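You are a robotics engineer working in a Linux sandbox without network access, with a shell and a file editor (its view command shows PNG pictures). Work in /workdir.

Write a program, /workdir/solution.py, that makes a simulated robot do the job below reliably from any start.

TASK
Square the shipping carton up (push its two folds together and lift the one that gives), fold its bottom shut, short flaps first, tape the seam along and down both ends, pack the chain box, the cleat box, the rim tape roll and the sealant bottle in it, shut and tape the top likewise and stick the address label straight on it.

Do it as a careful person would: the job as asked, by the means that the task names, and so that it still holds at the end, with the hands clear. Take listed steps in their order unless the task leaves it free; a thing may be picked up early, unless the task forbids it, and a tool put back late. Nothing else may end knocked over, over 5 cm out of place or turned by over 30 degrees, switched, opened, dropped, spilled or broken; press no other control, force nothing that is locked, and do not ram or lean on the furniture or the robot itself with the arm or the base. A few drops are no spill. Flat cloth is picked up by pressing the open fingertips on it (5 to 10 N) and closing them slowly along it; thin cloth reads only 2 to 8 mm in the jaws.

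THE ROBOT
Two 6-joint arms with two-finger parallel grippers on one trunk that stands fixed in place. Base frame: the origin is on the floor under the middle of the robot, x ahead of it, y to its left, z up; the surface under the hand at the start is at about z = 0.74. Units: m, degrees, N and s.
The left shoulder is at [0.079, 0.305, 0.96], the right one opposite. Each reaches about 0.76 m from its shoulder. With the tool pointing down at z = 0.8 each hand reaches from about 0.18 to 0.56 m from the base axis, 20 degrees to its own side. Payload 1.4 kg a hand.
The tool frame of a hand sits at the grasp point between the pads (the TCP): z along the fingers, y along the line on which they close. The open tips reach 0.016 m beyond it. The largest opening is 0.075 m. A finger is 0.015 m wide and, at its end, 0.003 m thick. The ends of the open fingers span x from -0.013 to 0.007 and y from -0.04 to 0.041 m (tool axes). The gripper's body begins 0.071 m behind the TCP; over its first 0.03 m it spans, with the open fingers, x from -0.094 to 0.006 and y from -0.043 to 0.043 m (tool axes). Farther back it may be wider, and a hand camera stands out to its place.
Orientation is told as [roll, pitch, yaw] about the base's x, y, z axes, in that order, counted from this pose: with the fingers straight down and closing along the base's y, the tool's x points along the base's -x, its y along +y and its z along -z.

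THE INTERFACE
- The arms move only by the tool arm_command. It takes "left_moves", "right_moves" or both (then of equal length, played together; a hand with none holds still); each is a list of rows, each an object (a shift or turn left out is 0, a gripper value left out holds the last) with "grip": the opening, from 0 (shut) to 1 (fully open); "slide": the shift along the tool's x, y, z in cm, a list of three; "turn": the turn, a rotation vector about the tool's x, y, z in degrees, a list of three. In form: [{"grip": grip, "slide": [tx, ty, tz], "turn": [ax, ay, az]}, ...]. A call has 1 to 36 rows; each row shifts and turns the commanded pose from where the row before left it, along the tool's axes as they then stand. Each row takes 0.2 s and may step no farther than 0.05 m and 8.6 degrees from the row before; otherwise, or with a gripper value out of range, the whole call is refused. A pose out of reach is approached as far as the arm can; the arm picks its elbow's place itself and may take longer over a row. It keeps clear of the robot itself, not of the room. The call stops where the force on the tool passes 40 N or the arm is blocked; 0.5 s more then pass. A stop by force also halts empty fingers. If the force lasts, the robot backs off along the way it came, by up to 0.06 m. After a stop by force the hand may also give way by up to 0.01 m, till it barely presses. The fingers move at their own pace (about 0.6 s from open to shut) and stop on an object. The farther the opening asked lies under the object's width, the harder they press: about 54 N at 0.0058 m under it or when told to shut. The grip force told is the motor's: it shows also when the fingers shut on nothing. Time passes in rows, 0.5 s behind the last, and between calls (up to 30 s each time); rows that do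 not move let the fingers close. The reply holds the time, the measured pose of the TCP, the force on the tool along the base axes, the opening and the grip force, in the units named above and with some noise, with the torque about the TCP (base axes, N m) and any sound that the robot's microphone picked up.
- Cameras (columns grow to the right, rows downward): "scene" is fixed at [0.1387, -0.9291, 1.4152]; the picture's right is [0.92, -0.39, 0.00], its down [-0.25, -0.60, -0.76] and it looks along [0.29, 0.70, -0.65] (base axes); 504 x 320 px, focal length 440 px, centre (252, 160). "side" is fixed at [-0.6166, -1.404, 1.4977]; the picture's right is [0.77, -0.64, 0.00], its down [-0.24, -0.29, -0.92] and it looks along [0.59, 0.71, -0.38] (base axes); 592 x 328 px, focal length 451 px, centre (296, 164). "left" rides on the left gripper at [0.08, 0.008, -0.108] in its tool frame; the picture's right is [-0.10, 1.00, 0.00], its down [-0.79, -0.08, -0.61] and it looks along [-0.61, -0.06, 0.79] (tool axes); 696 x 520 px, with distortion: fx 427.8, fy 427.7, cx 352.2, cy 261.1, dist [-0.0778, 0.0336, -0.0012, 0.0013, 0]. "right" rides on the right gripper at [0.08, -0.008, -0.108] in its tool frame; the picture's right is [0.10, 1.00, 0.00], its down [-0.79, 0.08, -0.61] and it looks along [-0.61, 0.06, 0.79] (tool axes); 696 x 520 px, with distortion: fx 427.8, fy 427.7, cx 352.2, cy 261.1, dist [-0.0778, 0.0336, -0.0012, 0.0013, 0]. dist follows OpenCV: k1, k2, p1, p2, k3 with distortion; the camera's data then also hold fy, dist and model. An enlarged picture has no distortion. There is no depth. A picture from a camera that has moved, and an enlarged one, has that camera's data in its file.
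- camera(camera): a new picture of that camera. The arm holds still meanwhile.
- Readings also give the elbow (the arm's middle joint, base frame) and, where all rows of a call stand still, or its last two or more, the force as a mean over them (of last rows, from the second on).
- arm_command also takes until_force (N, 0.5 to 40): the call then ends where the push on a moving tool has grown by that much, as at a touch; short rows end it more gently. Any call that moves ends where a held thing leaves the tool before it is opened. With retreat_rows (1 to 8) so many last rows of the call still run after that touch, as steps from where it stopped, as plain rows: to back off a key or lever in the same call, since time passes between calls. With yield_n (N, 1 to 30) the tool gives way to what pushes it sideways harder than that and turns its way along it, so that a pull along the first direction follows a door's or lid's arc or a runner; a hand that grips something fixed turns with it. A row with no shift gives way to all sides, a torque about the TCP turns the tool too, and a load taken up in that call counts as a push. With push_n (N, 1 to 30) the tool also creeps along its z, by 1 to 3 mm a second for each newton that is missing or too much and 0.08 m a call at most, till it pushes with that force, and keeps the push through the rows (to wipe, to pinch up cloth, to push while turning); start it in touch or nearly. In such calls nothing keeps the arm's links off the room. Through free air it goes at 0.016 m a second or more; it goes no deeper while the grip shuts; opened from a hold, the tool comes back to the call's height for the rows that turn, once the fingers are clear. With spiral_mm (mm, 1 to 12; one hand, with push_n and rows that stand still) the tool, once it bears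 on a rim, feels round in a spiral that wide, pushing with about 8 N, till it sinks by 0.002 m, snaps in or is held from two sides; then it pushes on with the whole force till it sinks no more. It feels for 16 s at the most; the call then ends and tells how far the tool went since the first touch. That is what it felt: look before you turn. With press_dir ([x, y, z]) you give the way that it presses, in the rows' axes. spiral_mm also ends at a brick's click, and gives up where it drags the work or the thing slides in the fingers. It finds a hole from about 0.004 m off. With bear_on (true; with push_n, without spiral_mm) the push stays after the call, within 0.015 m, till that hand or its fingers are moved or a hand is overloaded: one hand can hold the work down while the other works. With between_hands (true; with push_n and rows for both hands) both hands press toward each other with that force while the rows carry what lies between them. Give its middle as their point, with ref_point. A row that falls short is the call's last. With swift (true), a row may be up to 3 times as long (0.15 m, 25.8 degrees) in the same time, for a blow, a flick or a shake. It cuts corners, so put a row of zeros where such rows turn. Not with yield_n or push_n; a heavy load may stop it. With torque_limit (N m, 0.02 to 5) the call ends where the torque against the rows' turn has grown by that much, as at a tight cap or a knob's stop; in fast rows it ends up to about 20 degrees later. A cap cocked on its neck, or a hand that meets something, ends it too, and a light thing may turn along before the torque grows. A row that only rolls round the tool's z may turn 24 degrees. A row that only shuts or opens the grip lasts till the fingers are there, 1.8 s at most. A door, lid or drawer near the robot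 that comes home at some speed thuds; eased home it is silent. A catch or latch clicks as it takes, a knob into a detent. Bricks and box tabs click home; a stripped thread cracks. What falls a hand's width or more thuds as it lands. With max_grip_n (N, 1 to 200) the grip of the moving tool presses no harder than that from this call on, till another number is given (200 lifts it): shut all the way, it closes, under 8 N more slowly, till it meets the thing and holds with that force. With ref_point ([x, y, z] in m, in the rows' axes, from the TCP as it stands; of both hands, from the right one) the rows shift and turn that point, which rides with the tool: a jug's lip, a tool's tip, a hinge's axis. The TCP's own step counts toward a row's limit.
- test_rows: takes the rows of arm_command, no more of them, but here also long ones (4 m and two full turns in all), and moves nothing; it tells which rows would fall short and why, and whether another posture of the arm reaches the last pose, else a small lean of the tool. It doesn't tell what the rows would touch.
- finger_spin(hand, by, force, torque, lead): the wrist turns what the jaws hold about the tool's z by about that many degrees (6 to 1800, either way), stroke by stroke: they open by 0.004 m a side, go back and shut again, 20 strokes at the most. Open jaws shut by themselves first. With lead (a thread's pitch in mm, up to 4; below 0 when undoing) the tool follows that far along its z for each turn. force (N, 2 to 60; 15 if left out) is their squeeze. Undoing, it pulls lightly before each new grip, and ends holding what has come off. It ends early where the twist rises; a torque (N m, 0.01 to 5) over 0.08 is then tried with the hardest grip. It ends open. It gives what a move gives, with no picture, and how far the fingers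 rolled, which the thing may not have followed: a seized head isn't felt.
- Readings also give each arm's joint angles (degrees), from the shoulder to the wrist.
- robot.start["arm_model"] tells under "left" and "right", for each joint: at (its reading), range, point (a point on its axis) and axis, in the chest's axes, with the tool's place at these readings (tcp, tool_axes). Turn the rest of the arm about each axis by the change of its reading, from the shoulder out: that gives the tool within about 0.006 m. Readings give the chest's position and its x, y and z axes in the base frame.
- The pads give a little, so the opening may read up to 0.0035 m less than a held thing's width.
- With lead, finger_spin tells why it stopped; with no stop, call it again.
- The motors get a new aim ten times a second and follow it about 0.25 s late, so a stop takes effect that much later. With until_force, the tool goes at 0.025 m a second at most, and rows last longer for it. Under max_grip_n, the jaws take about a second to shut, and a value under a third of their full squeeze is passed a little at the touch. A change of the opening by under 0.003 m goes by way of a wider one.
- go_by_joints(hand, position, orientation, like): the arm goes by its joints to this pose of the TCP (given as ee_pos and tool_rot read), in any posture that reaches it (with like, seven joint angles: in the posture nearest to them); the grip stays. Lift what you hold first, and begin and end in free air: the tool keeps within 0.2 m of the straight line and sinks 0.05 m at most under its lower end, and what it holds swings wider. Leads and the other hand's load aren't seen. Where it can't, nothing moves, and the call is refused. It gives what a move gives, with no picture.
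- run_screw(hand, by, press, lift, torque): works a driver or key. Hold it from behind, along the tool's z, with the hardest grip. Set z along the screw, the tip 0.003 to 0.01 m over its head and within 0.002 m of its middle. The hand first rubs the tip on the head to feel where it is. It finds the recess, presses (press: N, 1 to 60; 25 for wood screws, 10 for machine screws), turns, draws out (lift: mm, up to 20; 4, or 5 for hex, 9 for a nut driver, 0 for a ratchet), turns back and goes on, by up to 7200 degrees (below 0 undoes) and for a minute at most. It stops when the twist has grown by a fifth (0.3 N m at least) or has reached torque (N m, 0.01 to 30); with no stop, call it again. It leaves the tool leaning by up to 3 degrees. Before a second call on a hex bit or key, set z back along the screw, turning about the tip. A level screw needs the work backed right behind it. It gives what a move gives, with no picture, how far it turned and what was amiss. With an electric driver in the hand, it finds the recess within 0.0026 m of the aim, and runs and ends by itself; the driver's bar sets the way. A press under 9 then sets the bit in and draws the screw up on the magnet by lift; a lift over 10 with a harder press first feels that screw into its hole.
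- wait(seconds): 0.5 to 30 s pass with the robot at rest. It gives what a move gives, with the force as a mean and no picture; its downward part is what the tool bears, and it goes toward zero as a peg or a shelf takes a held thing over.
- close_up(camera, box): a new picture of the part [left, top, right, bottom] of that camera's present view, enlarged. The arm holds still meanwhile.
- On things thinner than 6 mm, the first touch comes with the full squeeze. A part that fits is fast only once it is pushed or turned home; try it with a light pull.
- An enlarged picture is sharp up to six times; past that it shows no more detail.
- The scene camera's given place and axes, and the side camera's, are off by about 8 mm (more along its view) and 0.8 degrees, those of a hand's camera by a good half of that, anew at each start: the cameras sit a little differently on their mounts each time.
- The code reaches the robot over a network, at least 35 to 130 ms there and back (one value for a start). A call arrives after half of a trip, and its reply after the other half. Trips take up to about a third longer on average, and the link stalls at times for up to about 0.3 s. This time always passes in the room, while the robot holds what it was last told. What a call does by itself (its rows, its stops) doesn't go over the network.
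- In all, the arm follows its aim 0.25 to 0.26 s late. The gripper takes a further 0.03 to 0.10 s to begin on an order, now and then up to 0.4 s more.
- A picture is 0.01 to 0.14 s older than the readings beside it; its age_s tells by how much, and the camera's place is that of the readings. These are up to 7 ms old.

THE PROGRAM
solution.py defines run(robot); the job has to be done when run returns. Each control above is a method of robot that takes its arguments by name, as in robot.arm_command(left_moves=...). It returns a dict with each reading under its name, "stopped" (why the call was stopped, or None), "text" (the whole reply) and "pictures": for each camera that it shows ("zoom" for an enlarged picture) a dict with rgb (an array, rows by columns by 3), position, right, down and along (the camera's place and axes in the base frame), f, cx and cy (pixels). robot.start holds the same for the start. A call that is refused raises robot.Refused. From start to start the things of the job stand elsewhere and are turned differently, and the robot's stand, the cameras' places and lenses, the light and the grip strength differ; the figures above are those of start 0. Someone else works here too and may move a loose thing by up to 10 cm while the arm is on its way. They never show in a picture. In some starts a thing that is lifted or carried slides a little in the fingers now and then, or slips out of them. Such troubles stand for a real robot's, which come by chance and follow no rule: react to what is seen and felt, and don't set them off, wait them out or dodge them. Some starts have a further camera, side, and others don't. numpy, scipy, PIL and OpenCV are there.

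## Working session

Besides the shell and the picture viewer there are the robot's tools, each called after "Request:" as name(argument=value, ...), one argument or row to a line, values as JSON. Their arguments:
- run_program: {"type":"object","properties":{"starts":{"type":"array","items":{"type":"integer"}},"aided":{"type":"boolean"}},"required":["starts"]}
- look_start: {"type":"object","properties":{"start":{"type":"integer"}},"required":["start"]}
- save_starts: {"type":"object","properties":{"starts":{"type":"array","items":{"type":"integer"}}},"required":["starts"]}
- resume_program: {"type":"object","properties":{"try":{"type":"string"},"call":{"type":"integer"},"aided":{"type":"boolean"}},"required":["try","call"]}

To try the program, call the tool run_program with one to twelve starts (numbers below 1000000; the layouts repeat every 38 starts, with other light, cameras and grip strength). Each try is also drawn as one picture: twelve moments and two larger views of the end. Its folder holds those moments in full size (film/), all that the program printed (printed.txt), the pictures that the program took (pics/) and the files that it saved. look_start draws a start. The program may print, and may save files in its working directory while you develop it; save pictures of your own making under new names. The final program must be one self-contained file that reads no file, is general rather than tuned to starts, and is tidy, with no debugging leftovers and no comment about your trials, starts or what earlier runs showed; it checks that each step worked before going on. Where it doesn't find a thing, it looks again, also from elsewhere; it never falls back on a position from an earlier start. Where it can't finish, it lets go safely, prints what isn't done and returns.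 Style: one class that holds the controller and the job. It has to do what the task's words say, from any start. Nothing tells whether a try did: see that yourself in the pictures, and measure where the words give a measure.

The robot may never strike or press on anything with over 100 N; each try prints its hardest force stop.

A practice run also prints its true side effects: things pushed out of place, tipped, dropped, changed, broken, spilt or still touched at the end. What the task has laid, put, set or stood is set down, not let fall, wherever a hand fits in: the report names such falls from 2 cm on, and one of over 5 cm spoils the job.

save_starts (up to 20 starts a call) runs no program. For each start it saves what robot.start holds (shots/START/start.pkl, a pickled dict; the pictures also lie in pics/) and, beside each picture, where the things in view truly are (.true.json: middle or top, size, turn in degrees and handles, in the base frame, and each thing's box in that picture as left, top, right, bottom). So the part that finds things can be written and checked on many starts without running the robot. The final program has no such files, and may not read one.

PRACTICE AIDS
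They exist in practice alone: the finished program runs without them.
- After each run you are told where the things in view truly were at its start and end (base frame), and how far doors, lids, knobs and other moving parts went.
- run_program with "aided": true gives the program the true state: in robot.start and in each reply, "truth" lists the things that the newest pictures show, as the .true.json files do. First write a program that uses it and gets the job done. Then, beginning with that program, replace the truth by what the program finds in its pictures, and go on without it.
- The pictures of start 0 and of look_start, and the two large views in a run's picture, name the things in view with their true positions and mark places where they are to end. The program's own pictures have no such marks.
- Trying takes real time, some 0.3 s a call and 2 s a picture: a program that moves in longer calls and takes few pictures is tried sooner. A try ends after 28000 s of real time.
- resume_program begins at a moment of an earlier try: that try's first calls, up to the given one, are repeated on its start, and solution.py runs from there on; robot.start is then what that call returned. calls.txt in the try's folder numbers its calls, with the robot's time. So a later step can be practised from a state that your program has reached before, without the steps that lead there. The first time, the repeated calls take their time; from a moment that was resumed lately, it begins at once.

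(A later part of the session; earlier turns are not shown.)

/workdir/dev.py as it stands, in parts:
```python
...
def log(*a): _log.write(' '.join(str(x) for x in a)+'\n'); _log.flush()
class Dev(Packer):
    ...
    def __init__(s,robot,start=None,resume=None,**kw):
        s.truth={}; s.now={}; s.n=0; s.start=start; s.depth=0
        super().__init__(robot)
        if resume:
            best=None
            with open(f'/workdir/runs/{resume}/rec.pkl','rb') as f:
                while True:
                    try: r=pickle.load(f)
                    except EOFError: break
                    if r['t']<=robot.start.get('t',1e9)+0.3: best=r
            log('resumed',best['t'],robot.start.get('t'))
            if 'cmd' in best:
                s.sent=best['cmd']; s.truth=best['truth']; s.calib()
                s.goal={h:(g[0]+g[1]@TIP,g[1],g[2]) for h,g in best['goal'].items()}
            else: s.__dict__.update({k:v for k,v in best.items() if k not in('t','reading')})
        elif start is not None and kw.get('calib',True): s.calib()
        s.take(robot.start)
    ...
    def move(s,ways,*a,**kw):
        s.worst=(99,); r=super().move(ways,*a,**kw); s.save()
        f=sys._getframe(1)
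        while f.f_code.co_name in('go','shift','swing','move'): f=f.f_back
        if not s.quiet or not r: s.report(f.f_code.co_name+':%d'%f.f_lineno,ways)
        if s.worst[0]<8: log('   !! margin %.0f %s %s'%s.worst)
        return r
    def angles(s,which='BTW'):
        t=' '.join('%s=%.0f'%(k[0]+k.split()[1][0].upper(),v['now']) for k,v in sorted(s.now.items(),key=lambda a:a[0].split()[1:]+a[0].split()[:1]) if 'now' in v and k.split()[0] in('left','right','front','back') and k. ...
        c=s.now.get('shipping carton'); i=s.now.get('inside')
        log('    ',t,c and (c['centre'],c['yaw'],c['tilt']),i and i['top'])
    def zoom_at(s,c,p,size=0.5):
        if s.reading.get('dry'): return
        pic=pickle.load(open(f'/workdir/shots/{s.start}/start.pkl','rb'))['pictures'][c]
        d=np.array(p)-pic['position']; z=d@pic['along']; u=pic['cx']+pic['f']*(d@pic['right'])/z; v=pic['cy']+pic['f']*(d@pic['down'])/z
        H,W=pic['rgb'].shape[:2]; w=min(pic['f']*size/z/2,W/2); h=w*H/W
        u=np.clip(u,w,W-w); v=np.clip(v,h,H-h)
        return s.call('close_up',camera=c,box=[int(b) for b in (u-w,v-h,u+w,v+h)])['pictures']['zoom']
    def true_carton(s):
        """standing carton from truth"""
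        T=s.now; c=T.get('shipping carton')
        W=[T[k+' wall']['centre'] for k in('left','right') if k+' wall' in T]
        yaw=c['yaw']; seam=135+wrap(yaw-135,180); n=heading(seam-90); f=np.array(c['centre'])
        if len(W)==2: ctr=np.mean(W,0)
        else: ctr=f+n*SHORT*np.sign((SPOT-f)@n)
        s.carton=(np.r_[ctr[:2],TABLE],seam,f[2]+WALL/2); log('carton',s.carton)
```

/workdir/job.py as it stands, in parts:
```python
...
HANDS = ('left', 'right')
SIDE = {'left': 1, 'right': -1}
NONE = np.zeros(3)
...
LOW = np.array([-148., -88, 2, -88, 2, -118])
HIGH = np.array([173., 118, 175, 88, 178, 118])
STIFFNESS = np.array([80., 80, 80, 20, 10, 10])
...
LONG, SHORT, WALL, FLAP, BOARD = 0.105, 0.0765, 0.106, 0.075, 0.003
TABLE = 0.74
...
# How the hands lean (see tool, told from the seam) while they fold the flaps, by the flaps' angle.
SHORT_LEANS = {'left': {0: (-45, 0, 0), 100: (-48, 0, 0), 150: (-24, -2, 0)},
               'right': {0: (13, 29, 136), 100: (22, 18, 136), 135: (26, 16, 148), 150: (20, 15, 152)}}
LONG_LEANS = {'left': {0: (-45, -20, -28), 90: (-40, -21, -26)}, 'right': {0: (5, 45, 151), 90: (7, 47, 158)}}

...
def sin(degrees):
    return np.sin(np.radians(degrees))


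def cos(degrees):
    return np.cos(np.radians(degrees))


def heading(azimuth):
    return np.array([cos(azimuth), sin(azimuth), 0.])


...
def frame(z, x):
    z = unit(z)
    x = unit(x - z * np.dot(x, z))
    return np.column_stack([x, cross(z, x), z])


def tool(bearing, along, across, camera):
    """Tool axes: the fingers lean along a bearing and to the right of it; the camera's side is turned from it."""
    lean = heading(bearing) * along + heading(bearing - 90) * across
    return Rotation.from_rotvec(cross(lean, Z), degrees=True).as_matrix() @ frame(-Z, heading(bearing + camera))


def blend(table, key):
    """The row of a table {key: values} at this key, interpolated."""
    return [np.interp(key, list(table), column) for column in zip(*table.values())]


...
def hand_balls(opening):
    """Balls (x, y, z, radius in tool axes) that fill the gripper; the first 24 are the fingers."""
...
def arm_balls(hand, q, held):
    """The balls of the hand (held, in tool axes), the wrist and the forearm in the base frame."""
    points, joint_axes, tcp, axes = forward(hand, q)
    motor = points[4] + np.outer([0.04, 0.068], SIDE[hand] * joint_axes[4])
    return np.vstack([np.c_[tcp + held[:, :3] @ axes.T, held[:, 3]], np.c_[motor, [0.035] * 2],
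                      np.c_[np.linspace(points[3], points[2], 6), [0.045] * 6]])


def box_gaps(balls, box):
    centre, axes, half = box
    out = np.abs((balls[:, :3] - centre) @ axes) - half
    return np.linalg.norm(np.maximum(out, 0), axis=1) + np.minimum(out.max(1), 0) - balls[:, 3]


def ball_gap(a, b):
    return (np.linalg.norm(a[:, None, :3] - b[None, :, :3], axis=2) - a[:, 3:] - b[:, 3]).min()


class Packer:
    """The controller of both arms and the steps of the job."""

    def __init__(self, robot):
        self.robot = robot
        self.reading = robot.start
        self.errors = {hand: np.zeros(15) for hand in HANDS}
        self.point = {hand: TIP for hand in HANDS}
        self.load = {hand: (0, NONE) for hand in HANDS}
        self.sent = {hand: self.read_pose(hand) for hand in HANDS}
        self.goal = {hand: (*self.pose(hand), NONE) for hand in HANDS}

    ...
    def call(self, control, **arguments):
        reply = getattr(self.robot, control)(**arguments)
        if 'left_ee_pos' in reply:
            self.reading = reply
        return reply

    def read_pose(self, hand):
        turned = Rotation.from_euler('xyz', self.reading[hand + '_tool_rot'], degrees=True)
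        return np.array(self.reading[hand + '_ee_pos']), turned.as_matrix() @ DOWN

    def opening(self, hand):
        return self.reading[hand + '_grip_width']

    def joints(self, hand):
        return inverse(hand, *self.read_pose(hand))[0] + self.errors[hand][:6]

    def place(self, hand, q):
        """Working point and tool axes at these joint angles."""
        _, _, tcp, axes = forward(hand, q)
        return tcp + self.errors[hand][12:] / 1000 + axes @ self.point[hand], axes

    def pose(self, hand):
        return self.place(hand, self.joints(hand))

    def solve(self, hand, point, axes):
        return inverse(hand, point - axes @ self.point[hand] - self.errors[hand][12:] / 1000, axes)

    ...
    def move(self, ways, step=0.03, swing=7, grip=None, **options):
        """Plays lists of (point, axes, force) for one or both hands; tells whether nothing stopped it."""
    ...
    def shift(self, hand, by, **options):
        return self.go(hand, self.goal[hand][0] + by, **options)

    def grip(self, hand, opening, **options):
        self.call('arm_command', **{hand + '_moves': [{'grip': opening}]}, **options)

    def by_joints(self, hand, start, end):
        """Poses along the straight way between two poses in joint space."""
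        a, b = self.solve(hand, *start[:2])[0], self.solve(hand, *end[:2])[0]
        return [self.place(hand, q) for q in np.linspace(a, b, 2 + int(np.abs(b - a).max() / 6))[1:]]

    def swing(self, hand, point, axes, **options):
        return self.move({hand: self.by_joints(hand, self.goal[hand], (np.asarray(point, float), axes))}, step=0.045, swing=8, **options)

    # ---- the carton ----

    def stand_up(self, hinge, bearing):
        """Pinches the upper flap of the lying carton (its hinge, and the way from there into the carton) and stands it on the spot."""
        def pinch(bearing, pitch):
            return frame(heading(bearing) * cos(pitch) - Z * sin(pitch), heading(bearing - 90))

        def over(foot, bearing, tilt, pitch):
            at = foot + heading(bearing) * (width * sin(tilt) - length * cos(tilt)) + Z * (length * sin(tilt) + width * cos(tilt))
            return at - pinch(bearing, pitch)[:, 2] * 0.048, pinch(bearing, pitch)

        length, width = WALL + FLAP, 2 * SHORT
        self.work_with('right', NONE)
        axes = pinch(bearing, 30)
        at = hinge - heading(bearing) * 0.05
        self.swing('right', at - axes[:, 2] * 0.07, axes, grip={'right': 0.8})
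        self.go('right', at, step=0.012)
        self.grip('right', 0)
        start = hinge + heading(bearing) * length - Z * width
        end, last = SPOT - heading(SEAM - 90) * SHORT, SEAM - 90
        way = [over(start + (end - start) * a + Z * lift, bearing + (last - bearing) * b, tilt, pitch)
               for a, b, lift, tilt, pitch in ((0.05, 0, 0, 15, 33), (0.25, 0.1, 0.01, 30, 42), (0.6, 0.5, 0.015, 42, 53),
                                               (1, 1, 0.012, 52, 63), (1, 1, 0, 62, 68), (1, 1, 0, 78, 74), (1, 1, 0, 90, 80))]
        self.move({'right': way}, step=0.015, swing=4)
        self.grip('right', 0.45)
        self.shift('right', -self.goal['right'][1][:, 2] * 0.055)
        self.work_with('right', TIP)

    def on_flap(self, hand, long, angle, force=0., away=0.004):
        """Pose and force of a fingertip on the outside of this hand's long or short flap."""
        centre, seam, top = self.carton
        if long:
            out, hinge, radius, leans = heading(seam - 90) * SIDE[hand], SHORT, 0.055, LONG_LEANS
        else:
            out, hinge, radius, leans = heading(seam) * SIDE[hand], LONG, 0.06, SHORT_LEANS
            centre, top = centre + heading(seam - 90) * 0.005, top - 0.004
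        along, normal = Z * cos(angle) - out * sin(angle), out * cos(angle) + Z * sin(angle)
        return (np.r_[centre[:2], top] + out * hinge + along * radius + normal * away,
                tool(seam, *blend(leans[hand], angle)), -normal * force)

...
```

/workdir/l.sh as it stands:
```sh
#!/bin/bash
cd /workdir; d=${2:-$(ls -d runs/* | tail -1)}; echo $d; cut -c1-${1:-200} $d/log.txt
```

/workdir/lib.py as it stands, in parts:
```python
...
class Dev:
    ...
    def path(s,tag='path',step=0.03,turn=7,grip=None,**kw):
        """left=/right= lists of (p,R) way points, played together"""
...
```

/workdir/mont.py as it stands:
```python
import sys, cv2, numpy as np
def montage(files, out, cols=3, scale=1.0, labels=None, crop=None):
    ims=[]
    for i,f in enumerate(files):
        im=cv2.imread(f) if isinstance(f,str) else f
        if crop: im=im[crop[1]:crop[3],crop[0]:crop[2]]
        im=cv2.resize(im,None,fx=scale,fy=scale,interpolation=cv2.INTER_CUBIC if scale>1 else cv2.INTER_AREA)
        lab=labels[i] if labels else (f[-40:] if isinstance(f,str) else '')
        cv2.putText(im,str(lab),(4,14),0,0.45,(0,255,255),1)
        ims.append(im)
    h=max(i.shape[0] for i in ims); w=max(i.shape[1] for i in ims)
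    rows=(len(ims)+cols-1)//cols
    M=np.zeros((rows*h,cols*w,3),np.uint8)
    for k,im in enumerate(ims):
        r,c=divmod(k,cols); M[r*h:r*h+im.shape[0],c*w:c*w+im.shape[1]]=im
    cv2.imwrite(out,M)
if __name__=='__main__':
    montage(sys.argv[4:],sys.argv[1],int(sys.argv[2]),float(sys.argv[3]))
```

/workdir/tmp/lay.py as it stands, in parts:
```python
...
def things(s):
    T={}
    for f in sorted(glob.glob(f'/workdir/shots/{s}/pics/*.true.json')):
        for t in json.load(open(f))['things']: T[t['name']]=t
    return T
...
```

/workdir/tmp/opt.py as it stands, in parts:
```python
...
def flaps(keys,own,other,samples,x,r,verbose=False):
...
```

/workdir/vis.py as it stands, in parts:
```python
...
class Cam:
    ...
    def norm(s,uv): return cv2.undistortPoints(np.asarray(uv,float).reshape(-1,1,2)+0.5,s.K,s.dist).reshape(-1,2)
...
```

```bash
cd /workdir; python3 - <<'EOF'
s=open('job.py').read()
s=s.replace('''def box_gaps(balls, box):
    centre, axes, half = box
    out = np.abs((balls[:, :3] - centre) @ axes) - half
    return np.linalg.norm(np.maximum(out, 0), axis=1) + np.minimum(out.max(1), 0) - balls[:, 3]
''','''def box_gaps(balls, boxes):
    """How far each ball is from the nearest of the boxes (centres, axes, half sizes)."""
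    centres, axes, halves = boxes
    out = np.abs((balls[None, :, :3] - centres[:, None]) @ axes) - halves[:, None]
    return (np.linalg.norm(np.maximum(out, 0), axis=2) + np.minimum(out.max(2), 0)).min(0) - balls[:, 3]
''')
s=s.replace('''        self.sent = {hand: self.read_pose(hand) for hand in HANDS}
''','''        self.cargo = {hand: np.zeros((0, 4)) for hand in HANDS}
        self.things = {}
        self.carton = None
        self.flaps = {}
        self.random = np.random.default_rng(0)
        self.sent = {hand: self.read_pose(hand) for hand in HANDS}
''')
a=s.index('    def by_joints'); b=s.index('    # ---- the carton')
s=s[:a]+'''    def obstacles(self):
        boxes = [(np.array([0.6, 0, TABLE - 0.05]), np.eye(3), np.array([0.45, 1.5, 0.05])), *self.things.values()]
        if self.carton:
            centre, seam, top = self.carton
            for long in (False, True):
                for hand in HANDS:
                    hinge, out = self.hinge(hand, long)
                    width, angle = LONG if long else SHORT, self.flaps[hand, long]
                    along = Z * cos(angle) - out * sin(angle)
                    boxes.append((hinge - Z * (top - TABLE) / 2, frame(Z, out), np.array([BOARD, width, (top - TABLE) / 2])))
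                    boxes.append((hinge + along * FLAP / 2, frame(along, out + Z), np.array([BOARD, width, FLAP / 2])))
        return [np.array(part) for part in zip(*boxes)]

    def body(self, hand, opening=None):
        return np.vstack([hand_balls(self.opening(hand) if opening is None else opening), self.cargo[hand]])

    def balls(self, hand, q, body):
        return arm_balls(hand, q, body) + np.r_[self.errors[hand][12:] / 1000, 0]

    def route(self, hand, end, opening):
        """Joint angles along a way from the hand's goal to the joint angles end that keeps clear of everything."""
        def room(q):
            balls = self.balls(hand, q, body)
            return min(box_gaps(balls, boxes).min(), ball_gap(balls, other)), balls[0, :3]

        def clear(way, wanted):
            for q in way[self.random.permutation(len(way))]:
                gap, at = room(q)
                if gap < min(wanted, *(g - 0.002 + 0.25 * np.linalg.norm(at - p) for g, p in ends)):
                    return False
            return True

        def through(knots):
            return np.vstack([np.linspace(a, b, 2 + int(np.abs((b - a) * reach).max() / 1.5))[1:] for a, b in zip(knots, knots[1:])])

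        partner = HANDS[hand == 'left']
        body, boxes, reach = self.body(hand, opening), self.obstacles(), np.array([1, 1, 0.8, 0.5, 0.4, 0.2])
        other = self.balls(partner, self.solve(partner, *self.goal[partner][:2])[0], self.body(partner))
        start = self.solve(hand, *self.goal[hand][:2])[0]
        ends = [room(start), room(end)]
        for wanted in (0.03, 0.015, 0.005):
            best, shortest = None, np.inf
            for attempt in range(1500):
                stops = [[], [0.5], [0.1, 0.9], [0.05, 0.5, 0.95]][attempt and 1 + attempt % 3]
                spread = min(0.03 * attempt + 2, 25) / reach
                knots = [start, *(np.clip(start + (end - start) * a + self.random.normal(0, spread * min(a, 1 - a) ** 0.5),
                                          LOW + [8, 8, 30, 8, 12, 8], HIGH - [8, 8, 8, 8, 12, 8]) for a in stops), end]
                length = np.linalg.norm(np.diff(knots, axis=0) * reach, axis=1).sum()
                if length < shortest and clear(through(knots), wanted):
                    best, shortest, found = through(knots), length, attempt
                if best is not None and (found == 0 or attempt > found + 150):
                    break
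            if best is not None:
                return best
        raise Trouble(f'the {hand} arm finds no clear way')

    def travel(self, hand, point, axes, grip=None):
        """Goes through free air to this pose."""
        end, margin = self.solve(hand, np.asarray(point, float), axes)
        if margin < -3:
            raise Trouble(f'the {hand} arm cannot reach far enough')
        way = self.route(hand, end, None if grip is None else max(grip * 0.075, self.opening(hand)))
        return self.move({hand: [self.place(hand, q) for q in way[::-2][::-1]]}, step=0.045, swing=8,
                         grip=None if grip is None else {hand: grip})

'''+s[b:]
s=s.replace('''class Packer:
''','''Trouble = RuntimeError


class Packer:
''')
s=s.replace("self.swing('right', at - axes[:, 2] * 0.07, axes, grip={'right': 0.8})","self.travel('right', at - axes[:, 2] * 0.07, axes, grip=0.8)")
a=s.index('    def on_flap')
s=s[:a]+'''    def hinge(self, hand, long):
        """Middle of the hinge of this hand's long or short flap, and the way outwards there."""
        centre, seam, top = self.carton
        out = heading(seam - 90 * long) * SIDE[hand]
        return np.r_[centre[:2], top - 0.004 * (not long)] + out * (SHORT if long else LONG), out

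    def on_flap(self, hand, long, angle, force=0., away=0.004, radius=0.06):
        """Pose and force of a fingertip on the outside of this hand's long or short flap."""
        seam = self.carton[1]
        hinge, out = self.hinge(hand, long)
        along, normal = Z * cos(angle) - out * sin(angle), out * cos(angle) + Z * sin(angle)
        aside = heading(seam - 90) * 0.005 * (not long)
        return (hinge + aside + along * radius + normal * away,
                tool(seam, *blend((LONG_LEANS if long else SHORT_LEANS)[hand], angle)), -normal * force)

    def fold(self, long, angles, force, **options):
        return self.move({hand: [self.on_flap(hand, long, a, force, **options) for a in angles] for hand in HANDS}, step=0.008)

    def crease(self, long):
        """Breaks the stiff scores of two facing flaps, one by one, while the other hand backs the carton."""
        peak = 8 if long else 5.5
        for hand in HANDS:
            self.travel(hand, *self.on_flap(hand, long, 0, away=0.022, radius=0.064)[:2], grip=0)
        for hand, backer, low in (('left', 'right', 0.028), ('right', 'left', 0.004)):
            out = self.hinge(hand, long)[1]
            pushes = [(0, 0, 0.015), (0, 0, 0.005), (8, peak / 2, 0.004), (22, peak, 0.004), (35, peak * 0.8, 0.004), (50, peak * 0.6, 0.004)]
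            pushes = [self.on_flap(hand, long, angle, force, away, 0.064) for angle, force, away in pushes]
            backs = [self.on_flap(backer, long, 0, 0, 0.015 if i == 0 else 0.005, low)[:2] + (-out * (force @ out),)
                     for i, (_, _, force) in enumerate(pushes)]
            self.move({hand: pushes, backer: backs}, step=0.007)
            self.flaps[hand, long] = 25
            self.angles('BW')
            self.move({hand: [self.on_flap(hand, long, a, 0, away, 0.064) for a, away in ((35, 0.008), (15, 0.01), (0, 0.015))],
                       backer: [backs[1], backs[0], backs[0]]}, step=0.012)
'''
s=s.replace("LONG_LEANS = {'left': {0: (-45, -20, -28), 90: (-40, -21, -26)}, 'right': {0: (5, 45, 151), 90: (7, 47, 158)}}","LONG_LEANS = {'left': {0: (-45, -40, -24), 30: (-46, -28, -26), 90: (-42, -22, -26)}, 'right': {0: (5, 48, 130), 90: (5, 47, 145)}}")
s=s.replace("SHORT_LEANS = {'left': {0: (-45, 0, 0)","SHORT_LEANS = {'left': {0: (-40, 0, 0)").replace("'right': {0: (13, 29, 136)","'right': {0: (12, 33, 136)")
open('job.py','w').write(s)
s=open('dev.py').read()
s=s.replace("('go','shift','swing','move')","('go','shift','travel','move','fold')")
s=s.replace("log('carton',s.carton)","log('carton',np.round(ctr,3),seam,s.carton[2])\n        if not s.flaps: s.flaps={(h,l):0 for h in HANDS for l in(False,True)}")
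s=s.replace("        s.truth={}; s.now={}","        s.truth={}; s.now={}; s.t0=time.time()")
s=s.replace("if k not in('t','reading')})","if k not in('t','reading','t0')})")
open('dev.py','w').write(s)
EOF
cat > solution.py <<'EOF'
import sys; sys.path.insert(0,'/workdir')
from dev import *
import job
def run(robot):
    d=Dev(robot,37,'031_start37'); c=d.carton[0]+Z*.17; D=heading(135); N=heading(45)
    d.true_carton(); d.flaps['left',False]=d.flaps['right',False]=90
    d.crease(True); d.angles('BW'); d.zoom_at('side',c,.6); d.true_carton()
    d.fold(True,[10,25],0)
    for a,f in (([35,45],3),([60,75],5),([90],7)):
        d.fold(True,a,f,radius=.055); d.angles('BW')
    d.zoom_at('side',c,.6); d.call('wait',seconds=8)
    d.fold(True,[75,60,45],0,away=.015); d.angles('BW'); d.true_carton()
    d.flaps['left',True]=d.flaps['right',True]=55
    d.shift('right',-N*.06+Z*.06)
    top=np.r_[d.carton[0][:2],.9235]; R=tool(135,-40,0,0); p=top+D*.065
    d.travel('left',p+Z*.075,R,grip=.7); d.zoom_at('side',c,.6)
    if min(d.now[k+' bottom flap']['now'] for k in('front','back'))>45:
        d.move({'left':[(p+Z*.035,R),(p+Z*.015,R,-Z*8),(p,R,-Z*15)]},step=.005); d.angles('BWT'); d.zoom_at('side',c,.6)
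EOF
```

```text
(no output)
```

Request:
resume_program(
  try="031_start37",
  call=46,
  aided=true,
)

```text
start 37: the program ran to its end; ended at 135 s after 17 calls; force stops 0; side effects: carton back bottom is still touched; picture: runs/033_start37/film.png
truly, at the start (base frame, m): shipping carton middle [0.515, -0.165, 0.742], turned -90.0 degrees; chain box middle [0.539, 0.225, 0.754], turned -13.0 degrees; shipping carton inside top [0.468, -0.165, 0.818], turned -90.0 degrees; cleat box middle [0.376, 0.013, 0.753], turned -174.0 degrees; rim tape roll middle [0.598, -0.029, 0.753], turned -8.0 degrees; sealant bottle middle [0.329, 0.147, 0.777], turned -115.0 degrees; address label middle [0.59, 0.11, 0.815], turned -90.0 degrees; shipping carton front bottom flap middle [0.424, -0.165, 0.742], turned to 0.0 degrees (shut 90.0, open 0.0); shipping carton left bottom flap middle [0.428, -0.135, 0.748], turned to 0.0 degrees (shut 90.0, open 0.0); shipping carton back bottom flap middle [0.424, -0.315, 0.751], turned to 0.0 degrees (shut 90.0, open 0.0); shipping carton right bottom flap middle [0.428, -0.345, 0.744], turned to -0.0 degrees (shut 90.0, open 0.0); shipping carton left wall middle [0.515, -0.135, 0.748], turned to 2.0 degrees (shut 90.0, open 0.0); shipping carton back wall middle [0.515, -0.315, 0.751], turned to 178.0 degrees (shut 90.0, open 0.0); shipping carton right wall middle [0.515, -0.345, 0.744], turned to 2.0 degrees (shut 90.0, open 0.0); pad pin middle [0.465, 0.348, 0.766], turned 14.0 degrees; shipping carton left top flap middle [0.602, -0.135, 0.748], turned to 0.0 degrees (shut 90.0, open 0.0)
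truly, at the end (base frame, m): shipping carton middle [0.295, -0.333, 0.869], turned -7.0 degrees; chain box middle [0.539, 0.225, 0.754], turned -13.0 degrees; shipping carton inside top [0.303, -0.259, 0.92], turned -7.0 degrees; rim tape roll middle [0.6, 0.01, 0.753], turned -5.0 degrees; sealant bottle middle [0.329, 0.147, 0.777], turned -115.0 degrees; address label middle [0.59, 0.11, 0.815], turned -90.0 degrees; shipping carton back bottom flap middle [0.317, -0.189, 0.968], turned to 3.8 degrees (shut 90.0, open 0.0); shipping carton front bottom flap middle [0.297, -0.307, 0.947], turned to 52.4 degrees (shut 90.0, open 0.0); shipping carton back wall middle [0.319, -0.182, 0.877], turned to 92.6 degrees (shut 90.0, open 0.0); shipping carton right bottom flap middle [0.374, -0.267, 0.923], turned to 89.9 degrees (shut 90.0, open 0.0); shipping carton left bottom flap middle [0.238, -0.253, 0.92], turned to 91.2 degrees (shut 90.0, open 0.0); shipping carton right wall middle [0.413, -0.27, 0.875], turned to 87.4 degrees (shut 90.0, open 0.0); shipping carton left wall middle [0.201, -0.244, 0.871], turned to 87.4 degrees (shut 90.0, open 0.0); shipping carton right top flap middle [0.415, -0.266, 0.787], turned to -0.0 degrees (shut 90.0, open 0.0); shipping carton front top flap middle [0.297, -0.327, 0.778], turned to 1.8 degrees (shut 90.0, open 0.0)
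truly, parts that move: shipping carton front bottom flap turns from 90 (shut) to 0 (open) degrees: 0 at the start, -1.5 to 90.1 on the way, 52.4 at the end; shipping carton left bottom flap turns from 90 (shut) to 0 (open) degrees: 0 at the start, 0 to 91.4 on the way, 91.2 at the end; shipping carton back bottom flap turns from 90 (shut) to 0 (open) degrees: 0 at the start, -1.7 to 17.7 on the way, 3.8 at the end; shipping carton right bottom flap turns from 90 (shut) to 0 (open) degrees: -0 at the start, -0 to 90 on the way, 89.9 at the end; shipping carton left wall turns from 90 (shut) to 0 (open) degrees: 2 at the start, 2 to 87.9 on the way, 87.4 at the end; shipping carton back wall turns from 90 (shut) to 0 (open) degrees: 178 at the start, 92.1 to 178 on the way, 92.6 at the end; shipping carton right wall turns from 90 (shut) to 0 (open) degrees: 2 at the start, 2 to 87.9 on the way, 87.4 at the end; shipping carton left top flap turns from 90 (shut) to 0 (open) degrees: 0 at the start, 0 to 0.9 on the way, 0.8 at the end
```

```bash
cd /workdir; ./l.sh; cat > s.sh <<'EOF'
#!/bin/bash
# montage of the last N pictures of the last run: s.sh N cols scale [dir]
cd /workdir; d=${4:-$(ls -d runs/* | tail -1)}; python3 mont.py tmp/m.png ${2:-2} ${3:-0.7} $(ls $d/pics/*.png | tail -${1:-4})
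EOF
chmod +x s.sh; ./s.sh 4
```

```text
runs/033_start37
resumed 91.8 91.9
carton [ 0.416 -0.173  0.869] 135.0 0.922
[21 96s] crease:395 |l [0.485 -0.104 0.987] e[-1 0 1] a0 F[0 1 0] w0
[22 101s] crease:395 |r [0.346 -0.244 0.986] e[0 -1 0] a0 F[0 0 0] w0
[23 105s] crease:402 |l [0.455 -0.142 0.969] e[18 10 2] a4 F[-5 -3 -4] w0 |r [0.355 -0.231 0.951] e[-3 0 1] a1 F[5 4 -3] w0
     bB=18 fB=7 lB=91 rB=90 bW=93 lW=87 rW=87 ([0.352, -0.232, 0.869], -45.0, 90) [0.406, -0.178, 0.916]
[24 107s] crease:405 |l [0.48 -0.108 0.987] e[-1 0 1] a1 F[-1 1 0] w0 |r [0.352 -0.239 0.951] e[1 -1 1] a0 F[0 0 0] w0
[25 112s] crease:402 |r [0.392 -0.195 0.967] e[-3 -1 1] a1 F[5 4 -6] w0 |l [0.469 -0.119 0.927] e[-5 -3 1] a1 F[-2 -1 0] w0
     bB=4 fB=45 lB=91 rB=90 bW=92 lW=88 rW=88 ([0.357, -0.225, 0.869], -46.0, 90) [0.412, -0.172, 0.916]
[26 114s] crease:405 |r [0.352 -0.237 0.987] e[1 1 1] a0 F[-1 0 1] w0 |l [0.48 -0.109 0.927] e[-1 -1 1] a0 F[0 1 0] w0
     bB=4 fB=20 lB=91 rB=90 bW=92 lW=88 rW=88 ([0.36, -0.223, 0.869], -46.0, 90) [0.415, -0.17, 0.916]
carton [ 0.417 -0.172  0.869] 134.0 0.922
[28 117s] run:8 |l [0.467 -0.125 0.974] e[10 8 -4] a2 F[-2 -1 0] w0 |r [0.375 -0.211 0.979] e[-3 -2 1] a0 F[3 2 -2] w0
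[29 118s] run:10 |l [0.462 -0.135 0.966] e[16 8 2] a3 F[-4 -2 -3] w0 |r [0.386 -0.201 0.967] e[-2 -2 3] a0 F[6 4 -6] w0
     bB=12 fB=43 lB=91 rB=90 bW=93 lW=87 rW=87 ([0.354, -0.23, 0.869], -46.0, 90) [0.409, -0.177, 0.916]
[30 120s] run:10 |l [0.463 -0.139 0.941] e[28 16 1] a6 F[-4 -2 -5] w0 |r [0.393 -0.192 0.935] e[-6 -4 -6] a2 F[4 3 -7] w0
     bB=14 fB=83 lB=91 rB=90 bW=93 lW=87 rW=87 ([0.35, -0.233, 0.869], -46.0, 90) [0.405, -0.18, 0.916]
[31 120s] run:10 |l [0.435 -0.141 0.889] e[2 15 -37] a5 F[-3 3 0] w0 |r [0.395 -0.194 0.912] e[-6 -8 -14] a3 F[-2 0 -4] w0
     bB=8 fB=90 lB=91 rB=90 bW=93 lW=87 rW=87 ([0.327, -0.273, 0.869], -37.0, 90) [0.374, -0.212, 0.916]
[34 132s] run:12 |l [0.449 -0.14 0.97 ] e[0 0 -5] a0 F[-1 1 1] w0 |r [0.384 -0.203 0.973] e[-1 -1 -2] a1 F[0 0 0] w0
     bB=4 fB=52 lB=91 rB=90 bW=93 lW=87 rW=87 ([0.327, -0.273, 0.869], -37.0, 90) [0.373, -0.212, 0.916]
carton [ 0.376 -0.214  0.869] 143.0 0.922
[35 133s] run:14 |r [0.34 -0.246 1.032] e[-3 -1 -3] a0 F[-1 0 1] w0
[36 135s] run:16 |l [0.33 -0.165 0.991] e[0 3 -7] a1 F[-1 2 1] w52
```

View /workdir/tmp/m.png

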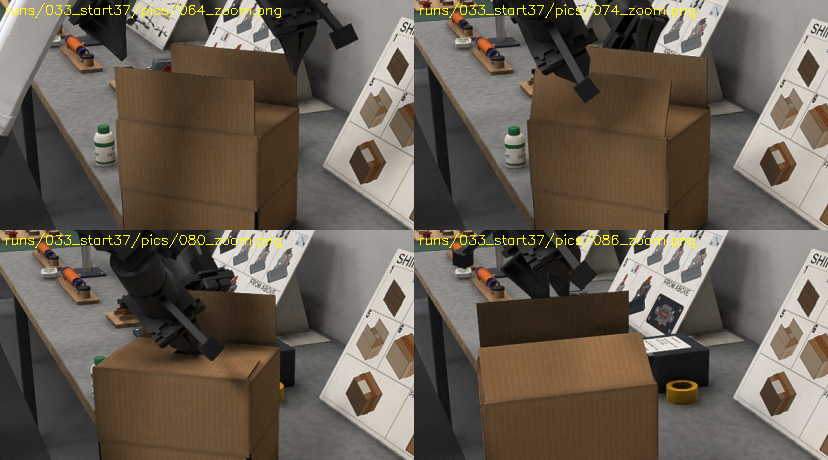

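```bash
cd /workdir; cp job.py tmp/job_crease.py; python3 - <<'EOF'
s=open('job.py').read()
a=s.index('    def fold(')
s=s[:a]+'''    def fold(self, long, angles, force, **options):
        return self.move({hand: [self.on_flap(hand, long, a, force, **options) for a in angles] for hand in HANDS}, step=0.008)

    def fold_firmly(self, long, last):
        """Folds two facing flaps at once, so that their pushes cancel."""
        for hand in HANDS:
            self.travel(hand, *self.on_flap(hand, long, 0, away=0.022)[:2], grip=0)
        strength = 8.5 if long else 5.5
        angles = [0, 6, 12, 18, 24, 30, *range(38, last, 10), last]
        self.track({hand: [self.on_flap(hand, long, a, strength * min(a / 24, 1)) for a in angles] for hand in HANDS}, 7)
'''
s=s.replace('''    def grip(self, hand, opening''','''    def track(self, ways, most, step=0.008):
        """Like move, but stage by stage, adding up to most newtons to the forces where a hand lags."""
        extra = {hand: NONE for hand in ways}
        for stage in zip(*ways.values()):
            if not self.move({hand: [(s[0], s[1], s[2] + extra[hand])] for hand, s in zip(ways, stage)}, step=step):
                return False
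            self.angles('BT')
            for hand in ways:
                levers = self.levers(hand, self.joints(hand))[0]
                give = levers.T @ (levers / STIFFNESS[:, None]) + np.eye(3) / 1000
                more = extra[hand] + 0.7 * np.linalg.solve(give, self.goal[hand][0] - self.pose(hand)[0])
                extra[hand] = more * min(1, most / np.linalg.norm(more))
        return True

    def grip(self, hand, opening''')
s=s.replace("LONG_LEANS = {'left': {0: (-45, -40, -24), 30: (-46, -28, -26), 90: (-42, -22, -26)}","LONG_LEANS = {'left': {0: (-46, -26, -26), 90: (-42, -22, -26)}")
open('job.py','w').write(s)
s=open('solution.py').read()
a=s.index("    d.crease"); b=s.index("    d.zoom_at('side',c,.6); d.call('wait'")
s=s[:a]+"    d.fold_firmly(True,82); d.fold(True,[90],9); d.angles('BW')\n"+s[b:]
s=s.replace("    d.travel('left',p+Z*.075,R,grip=.7); d.zoom_at('side',c,.6)\n","").replace(">45:\n",">45:\n        d.travel('left',p+Z*.075,R,grip=.7); d.zoom_at('side',c,.6)\n")
open('solution.py','w').write(s)
EOF
```

```text
(no output)
```

Request:
resume_program(
  try="031_start37",
  call=46,
  aided=true,
)

```text
start 37: the program ran to its end; ended at 125 s after 19 calls; force stops 0; side effects: none; picture: runs/034_start37/film.png
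truly, at the start (base frame, m): shipping carton middle [0.515, -0.165, 0.742], turned -90.0 degrees; chain box middle [0.539, 0.225, 0.754], turned -13.0 degrees; shipping carton inside top [0.468, -0.165, 0.818], turned -90.0 degrees; cleat box middle [0.376, 0.013, 0.753], turned -174.0 degrees; rim tape roll middle [0.598, -0.029, 0.753], turned -8.0 degrees; sealant bottle middle [0.329, 0.147, 0.777], turned -115.0 degrees; address label middle [0.59, 0.11, 0.815], turned -90.0 degrees; shipping carton front bottom flap middle [0.424, -0.165, 0.742], turned to 0.0 degrees (shut 90.0, open 0.0); shipping carton left bottom flap middle [0.428, -0.135, 0.748], turned to 0.0 degrees (shut 90.0, open 0.0); shipping carton back bottom flap middle [0.424, -0.315, 0.751], turned to 0.0 degrees (shut 90.0, open 0.0); shipping carton right bottom flap middle [0.428, -0.345, 0.744], turned to -0.0 degrees (shut 90.0, open 0.0); shipping carton left wall middle [0.515, -0.135, 0.748], turned to 2.0 degrees (shut 90.0, open 0.0); shipping carton back wall middle [0.515, -0.315, 0.751], turned to 178.0 degrees (shut 90.0, open 0.0); shipping carton right wall middle [0.515, -0.345, 0.744], turned to 2.0 degrees (shut 90.0, open 0.0); pad pin middle [0.465, 0.348, 0.766], turned 14.0 degrees; shipping carton left top flap middle [0.602, -0.135, 0.748], turned to 0.0 degrees (shut 90.0, open 0.0)
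truly, at the end (base frame, m): shipping carton middle [0.31, -0.285, 0.869], turned -39.0 degrees; shipping carton inside top [0.359, -0.225, 0.916], turned -39.0 degrees; rim tape roll middle [0.6, 0.01, 0.753], turned -5.0 degrees; sealant bottle middle [0.329, 0.147, 0.777], turned -115.0 degrees; address label middle [0.59, 0.11, 0.815], turned -90.0 degrees; shipping carton back bottom flap middle [0.41, -0.172, 0.96], turned to 5.7 degrees (shut 90.0, open 0.0); shipping carton front bottom flap middle [0.325, -0.266, 0.952], turned to 38.3 degrees (shut 90.0, open 0.0); shipping carton back wall middle [0.412, -0.17, 0.869], turned to 92.6 degrees (shut 90.0, open 0.0); shipping carton left bottom flap middle [0.307, -0.185, 0.917], turned to 91.2 degrees (shut 90.0, open 0.0); shipping carton right bottom flap middle [0.416, -0.269, 0.918], turned to 89.6 degrees (shut 90.0, open 0.0); shipping carton left wall middle [0.278, -0.16, 0.869], turned to 87.4 degrees (shut 90.0, open 0.0); shipping carton right wall middle [0.444, -0.294, 0.869], turned to 87.4 degrees (shut 90.0, open 0.0); shipping carton right top flap middle [0.444, -0.295, 0.782], turned to -0.0 degrees (shut 90.0, open 0.0); shipping carton front top flap middle [0.311, -0.284, 0.778], turned to 1.0 degrees (shut 90.0, open 0.0); label feeder middle [0.616, 0.11, 0.777], turned -90.0 degrees; carton leaflet middle [0.779, -0.24, 0.873], turned -90.0 degrees
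truly, parts that move: shipping carton front bottom flap turns from 90 (shut) to 0 (open) degrees: 0 at the start, -1.5 to 72.2 on the way, 38.3 at the end; shipping carton left bottom flap turns from 90 (shut) to 0 (open) degrees: 0 at the start, 0 to 91.4 on the way, 91.2 at the end; shipping carton back bottom flap turns from 90 (shut) to 0 (open) degrees: 0 at the start, -1.7 to 22.4 on the way, 5.7 at the end; shipping carton right bottom flap turns from 90 (shut) to 0 (open) degrees: -0 at the start, -0 to 90 on the way, 89.6 at the end; shipping carton left wall turns from 90 (shut) to 0 (open) degrees: 2 at the start, 2 to 87.5 on the way, 87.4 at the end; shipping carton back wall turns from 90 (shut) to 0 (open) degrees: 178 at the start, 92.5 to 178 on the way, 92.6 at the end; shipping carton right wall turns from 90 (shut) to 0 (open) degrees: 2 at the start, 2 to 87.5 on the way, 87.4 at the end; shipping carton left top flap turns from 90 (shut) to 0 (open) degrees: 0 at the start, 0 to 0.9 on the way, 0.9 at the end
```

```bash
cd /workdir; ./l.sh | sed -e 's/[lr]B=.*//'; ./s.sh 4
```

```text
runs/034_start37
resumed 91.8 91.9
carton [ 0.416 -0.173  0.869] 135.0 0.922
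[21 95s] fold_firmly:408 |l [0.484 -0.103 0.983] e[-2 1 1] a0 F[0 0 0] w0
[22 100s] fold_firmly:408 |r [0.347 -0.243 0.983] e[1 0 1] a0 F[0 0 0] w0
[23 102s] track:281 |l [0.473 -0.115 0.979] e[0 1 -3] a0 F[0 0 0] w0 |r [0.358 -0.229 0.981] e[-1 1 -1] a0 F[0 0 1] w0
     bB=-1 fB=-2 
[24 102s] track:281 |l [0.466 -0.121 0.979] e[-2 -1 -3] a1 F[-2 0 0] w0 |r [0.362 -0.225 0.982] e[-2 0 0] a0 F[3 2 -1] w0
     bB=5 fB=4 
[25 103s] track:281 |l [0.461 -0.126 0.979] e[-3 -1 -3] a1 F[-2 -2 0] w0 |r [0.366 -0.219 0.982] e[-2 2 0] a1 F[5 3 -2] w0
     bB=11 fB=9 
[26 104s] track:281 |l [0.456 -0.131 0.978] e[-4 -1 -3] a1 F[-3 -4 -1] w0 |r [0.37 -0.215 0.98 ] e[-3 2 0] a1 F[7 4 -3] w0
     bB=16 fB=15 
[27 105s] track:281 |l [0.451 -0.136 0.977] e[-5 -2 -2] a1 F[-4 -5 -2] w0 |r [0.374 -0.211 0.977] e[-2 2 -2] a1 F[8 5 -4] w0
     bB=18 fB=25 
[28 105s] track:281 |l [0.45 -0.138 0.976] e[-1 -1 0] a0 F[-4 -4 -3] w0 |r [0.379 -0.207 0.973] e[-2 1 -3] a1 F[7 4 -4] w0
     bB=20 fB=31 
[29 106s] track:281 |l [0.45 -0.14 0.974] e[4 3 2] a1 F[-4 -5 -5] w0 |r [0.383 -0.204 0.969] e[-3 -1 -3] a1 F[8 4 -5] w0
     bB=21 fB=38 
[30 107s] track:281 |l [0.454 -0.142 0.963] e[13 6 -2] a3 F[-6 -3 -5] w0 |r [0.388 -0.198 0.961] e[-3 -1 -4] a1 F[7 4 -6] w0
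     bB=22 fB=51 
[31 108s] track:281 |l [0.452 -0.146 0.96 ] e[17 8 3] a3 F[-6 -3 -6] w0 |r [0.391 -0.196 0.948] e[-6 -4 -9] a2 F[7 3 -6] w0
     bB=22 fB=67 
[32 109s] track:281 |l [0.429 -0.157 0.938] e[-3 0 -10] a1 F[-6 0 -4] w0 |r [0.401 -0.196 0.942] e[1 -7 -6] a2 F[4 3 -5] w0
     bB=8 fB=64 
[33 110s] track:281 |l [0.4 -0.156 0.898] e[-29 4 -40] a8 F[-1 1 0] w0 |r [0.402 -0.189 0.931] e[-1 -3 -8] a2 F[1 1 -3] w0
     bB=9 fB=54 
[34 111s] track:281 |l [0.416 -0.156 0.907] e[-12 4 -27] a4 F[0 1 2] w0 |r [0.402 -0.188 0.929] e[-1 -2 -5] a1 F[2 1 -3] w0
     bB=9 fB=56 
[35 112s] run:7 |l [0.41 -0.137 0.869] e[-17 24 -57] a10 F[0 0 -1] w0 |r [0.395 -0.191 0.908] e[-10 -7 -18] a4 F[-1 0 -5] w0
     bB=6 fB=72 
[38 124s] run:9 |l [0.446 -0.142 0.969] e[-1 -1 -6] a1 F[-1 2 1] w0 |r [0.384 -0.205 0.973] e[0 -1 -2] a0 F[-1 0 1] w0
     bB=6 fB=38 
carton [ 0.361 -0.227  0.869] 141.0 0.922
[39 125s] run:11 |r [0.342 -0.246 1.032] e[0 1 -3] a0 F[-2 -1 2] w0
```

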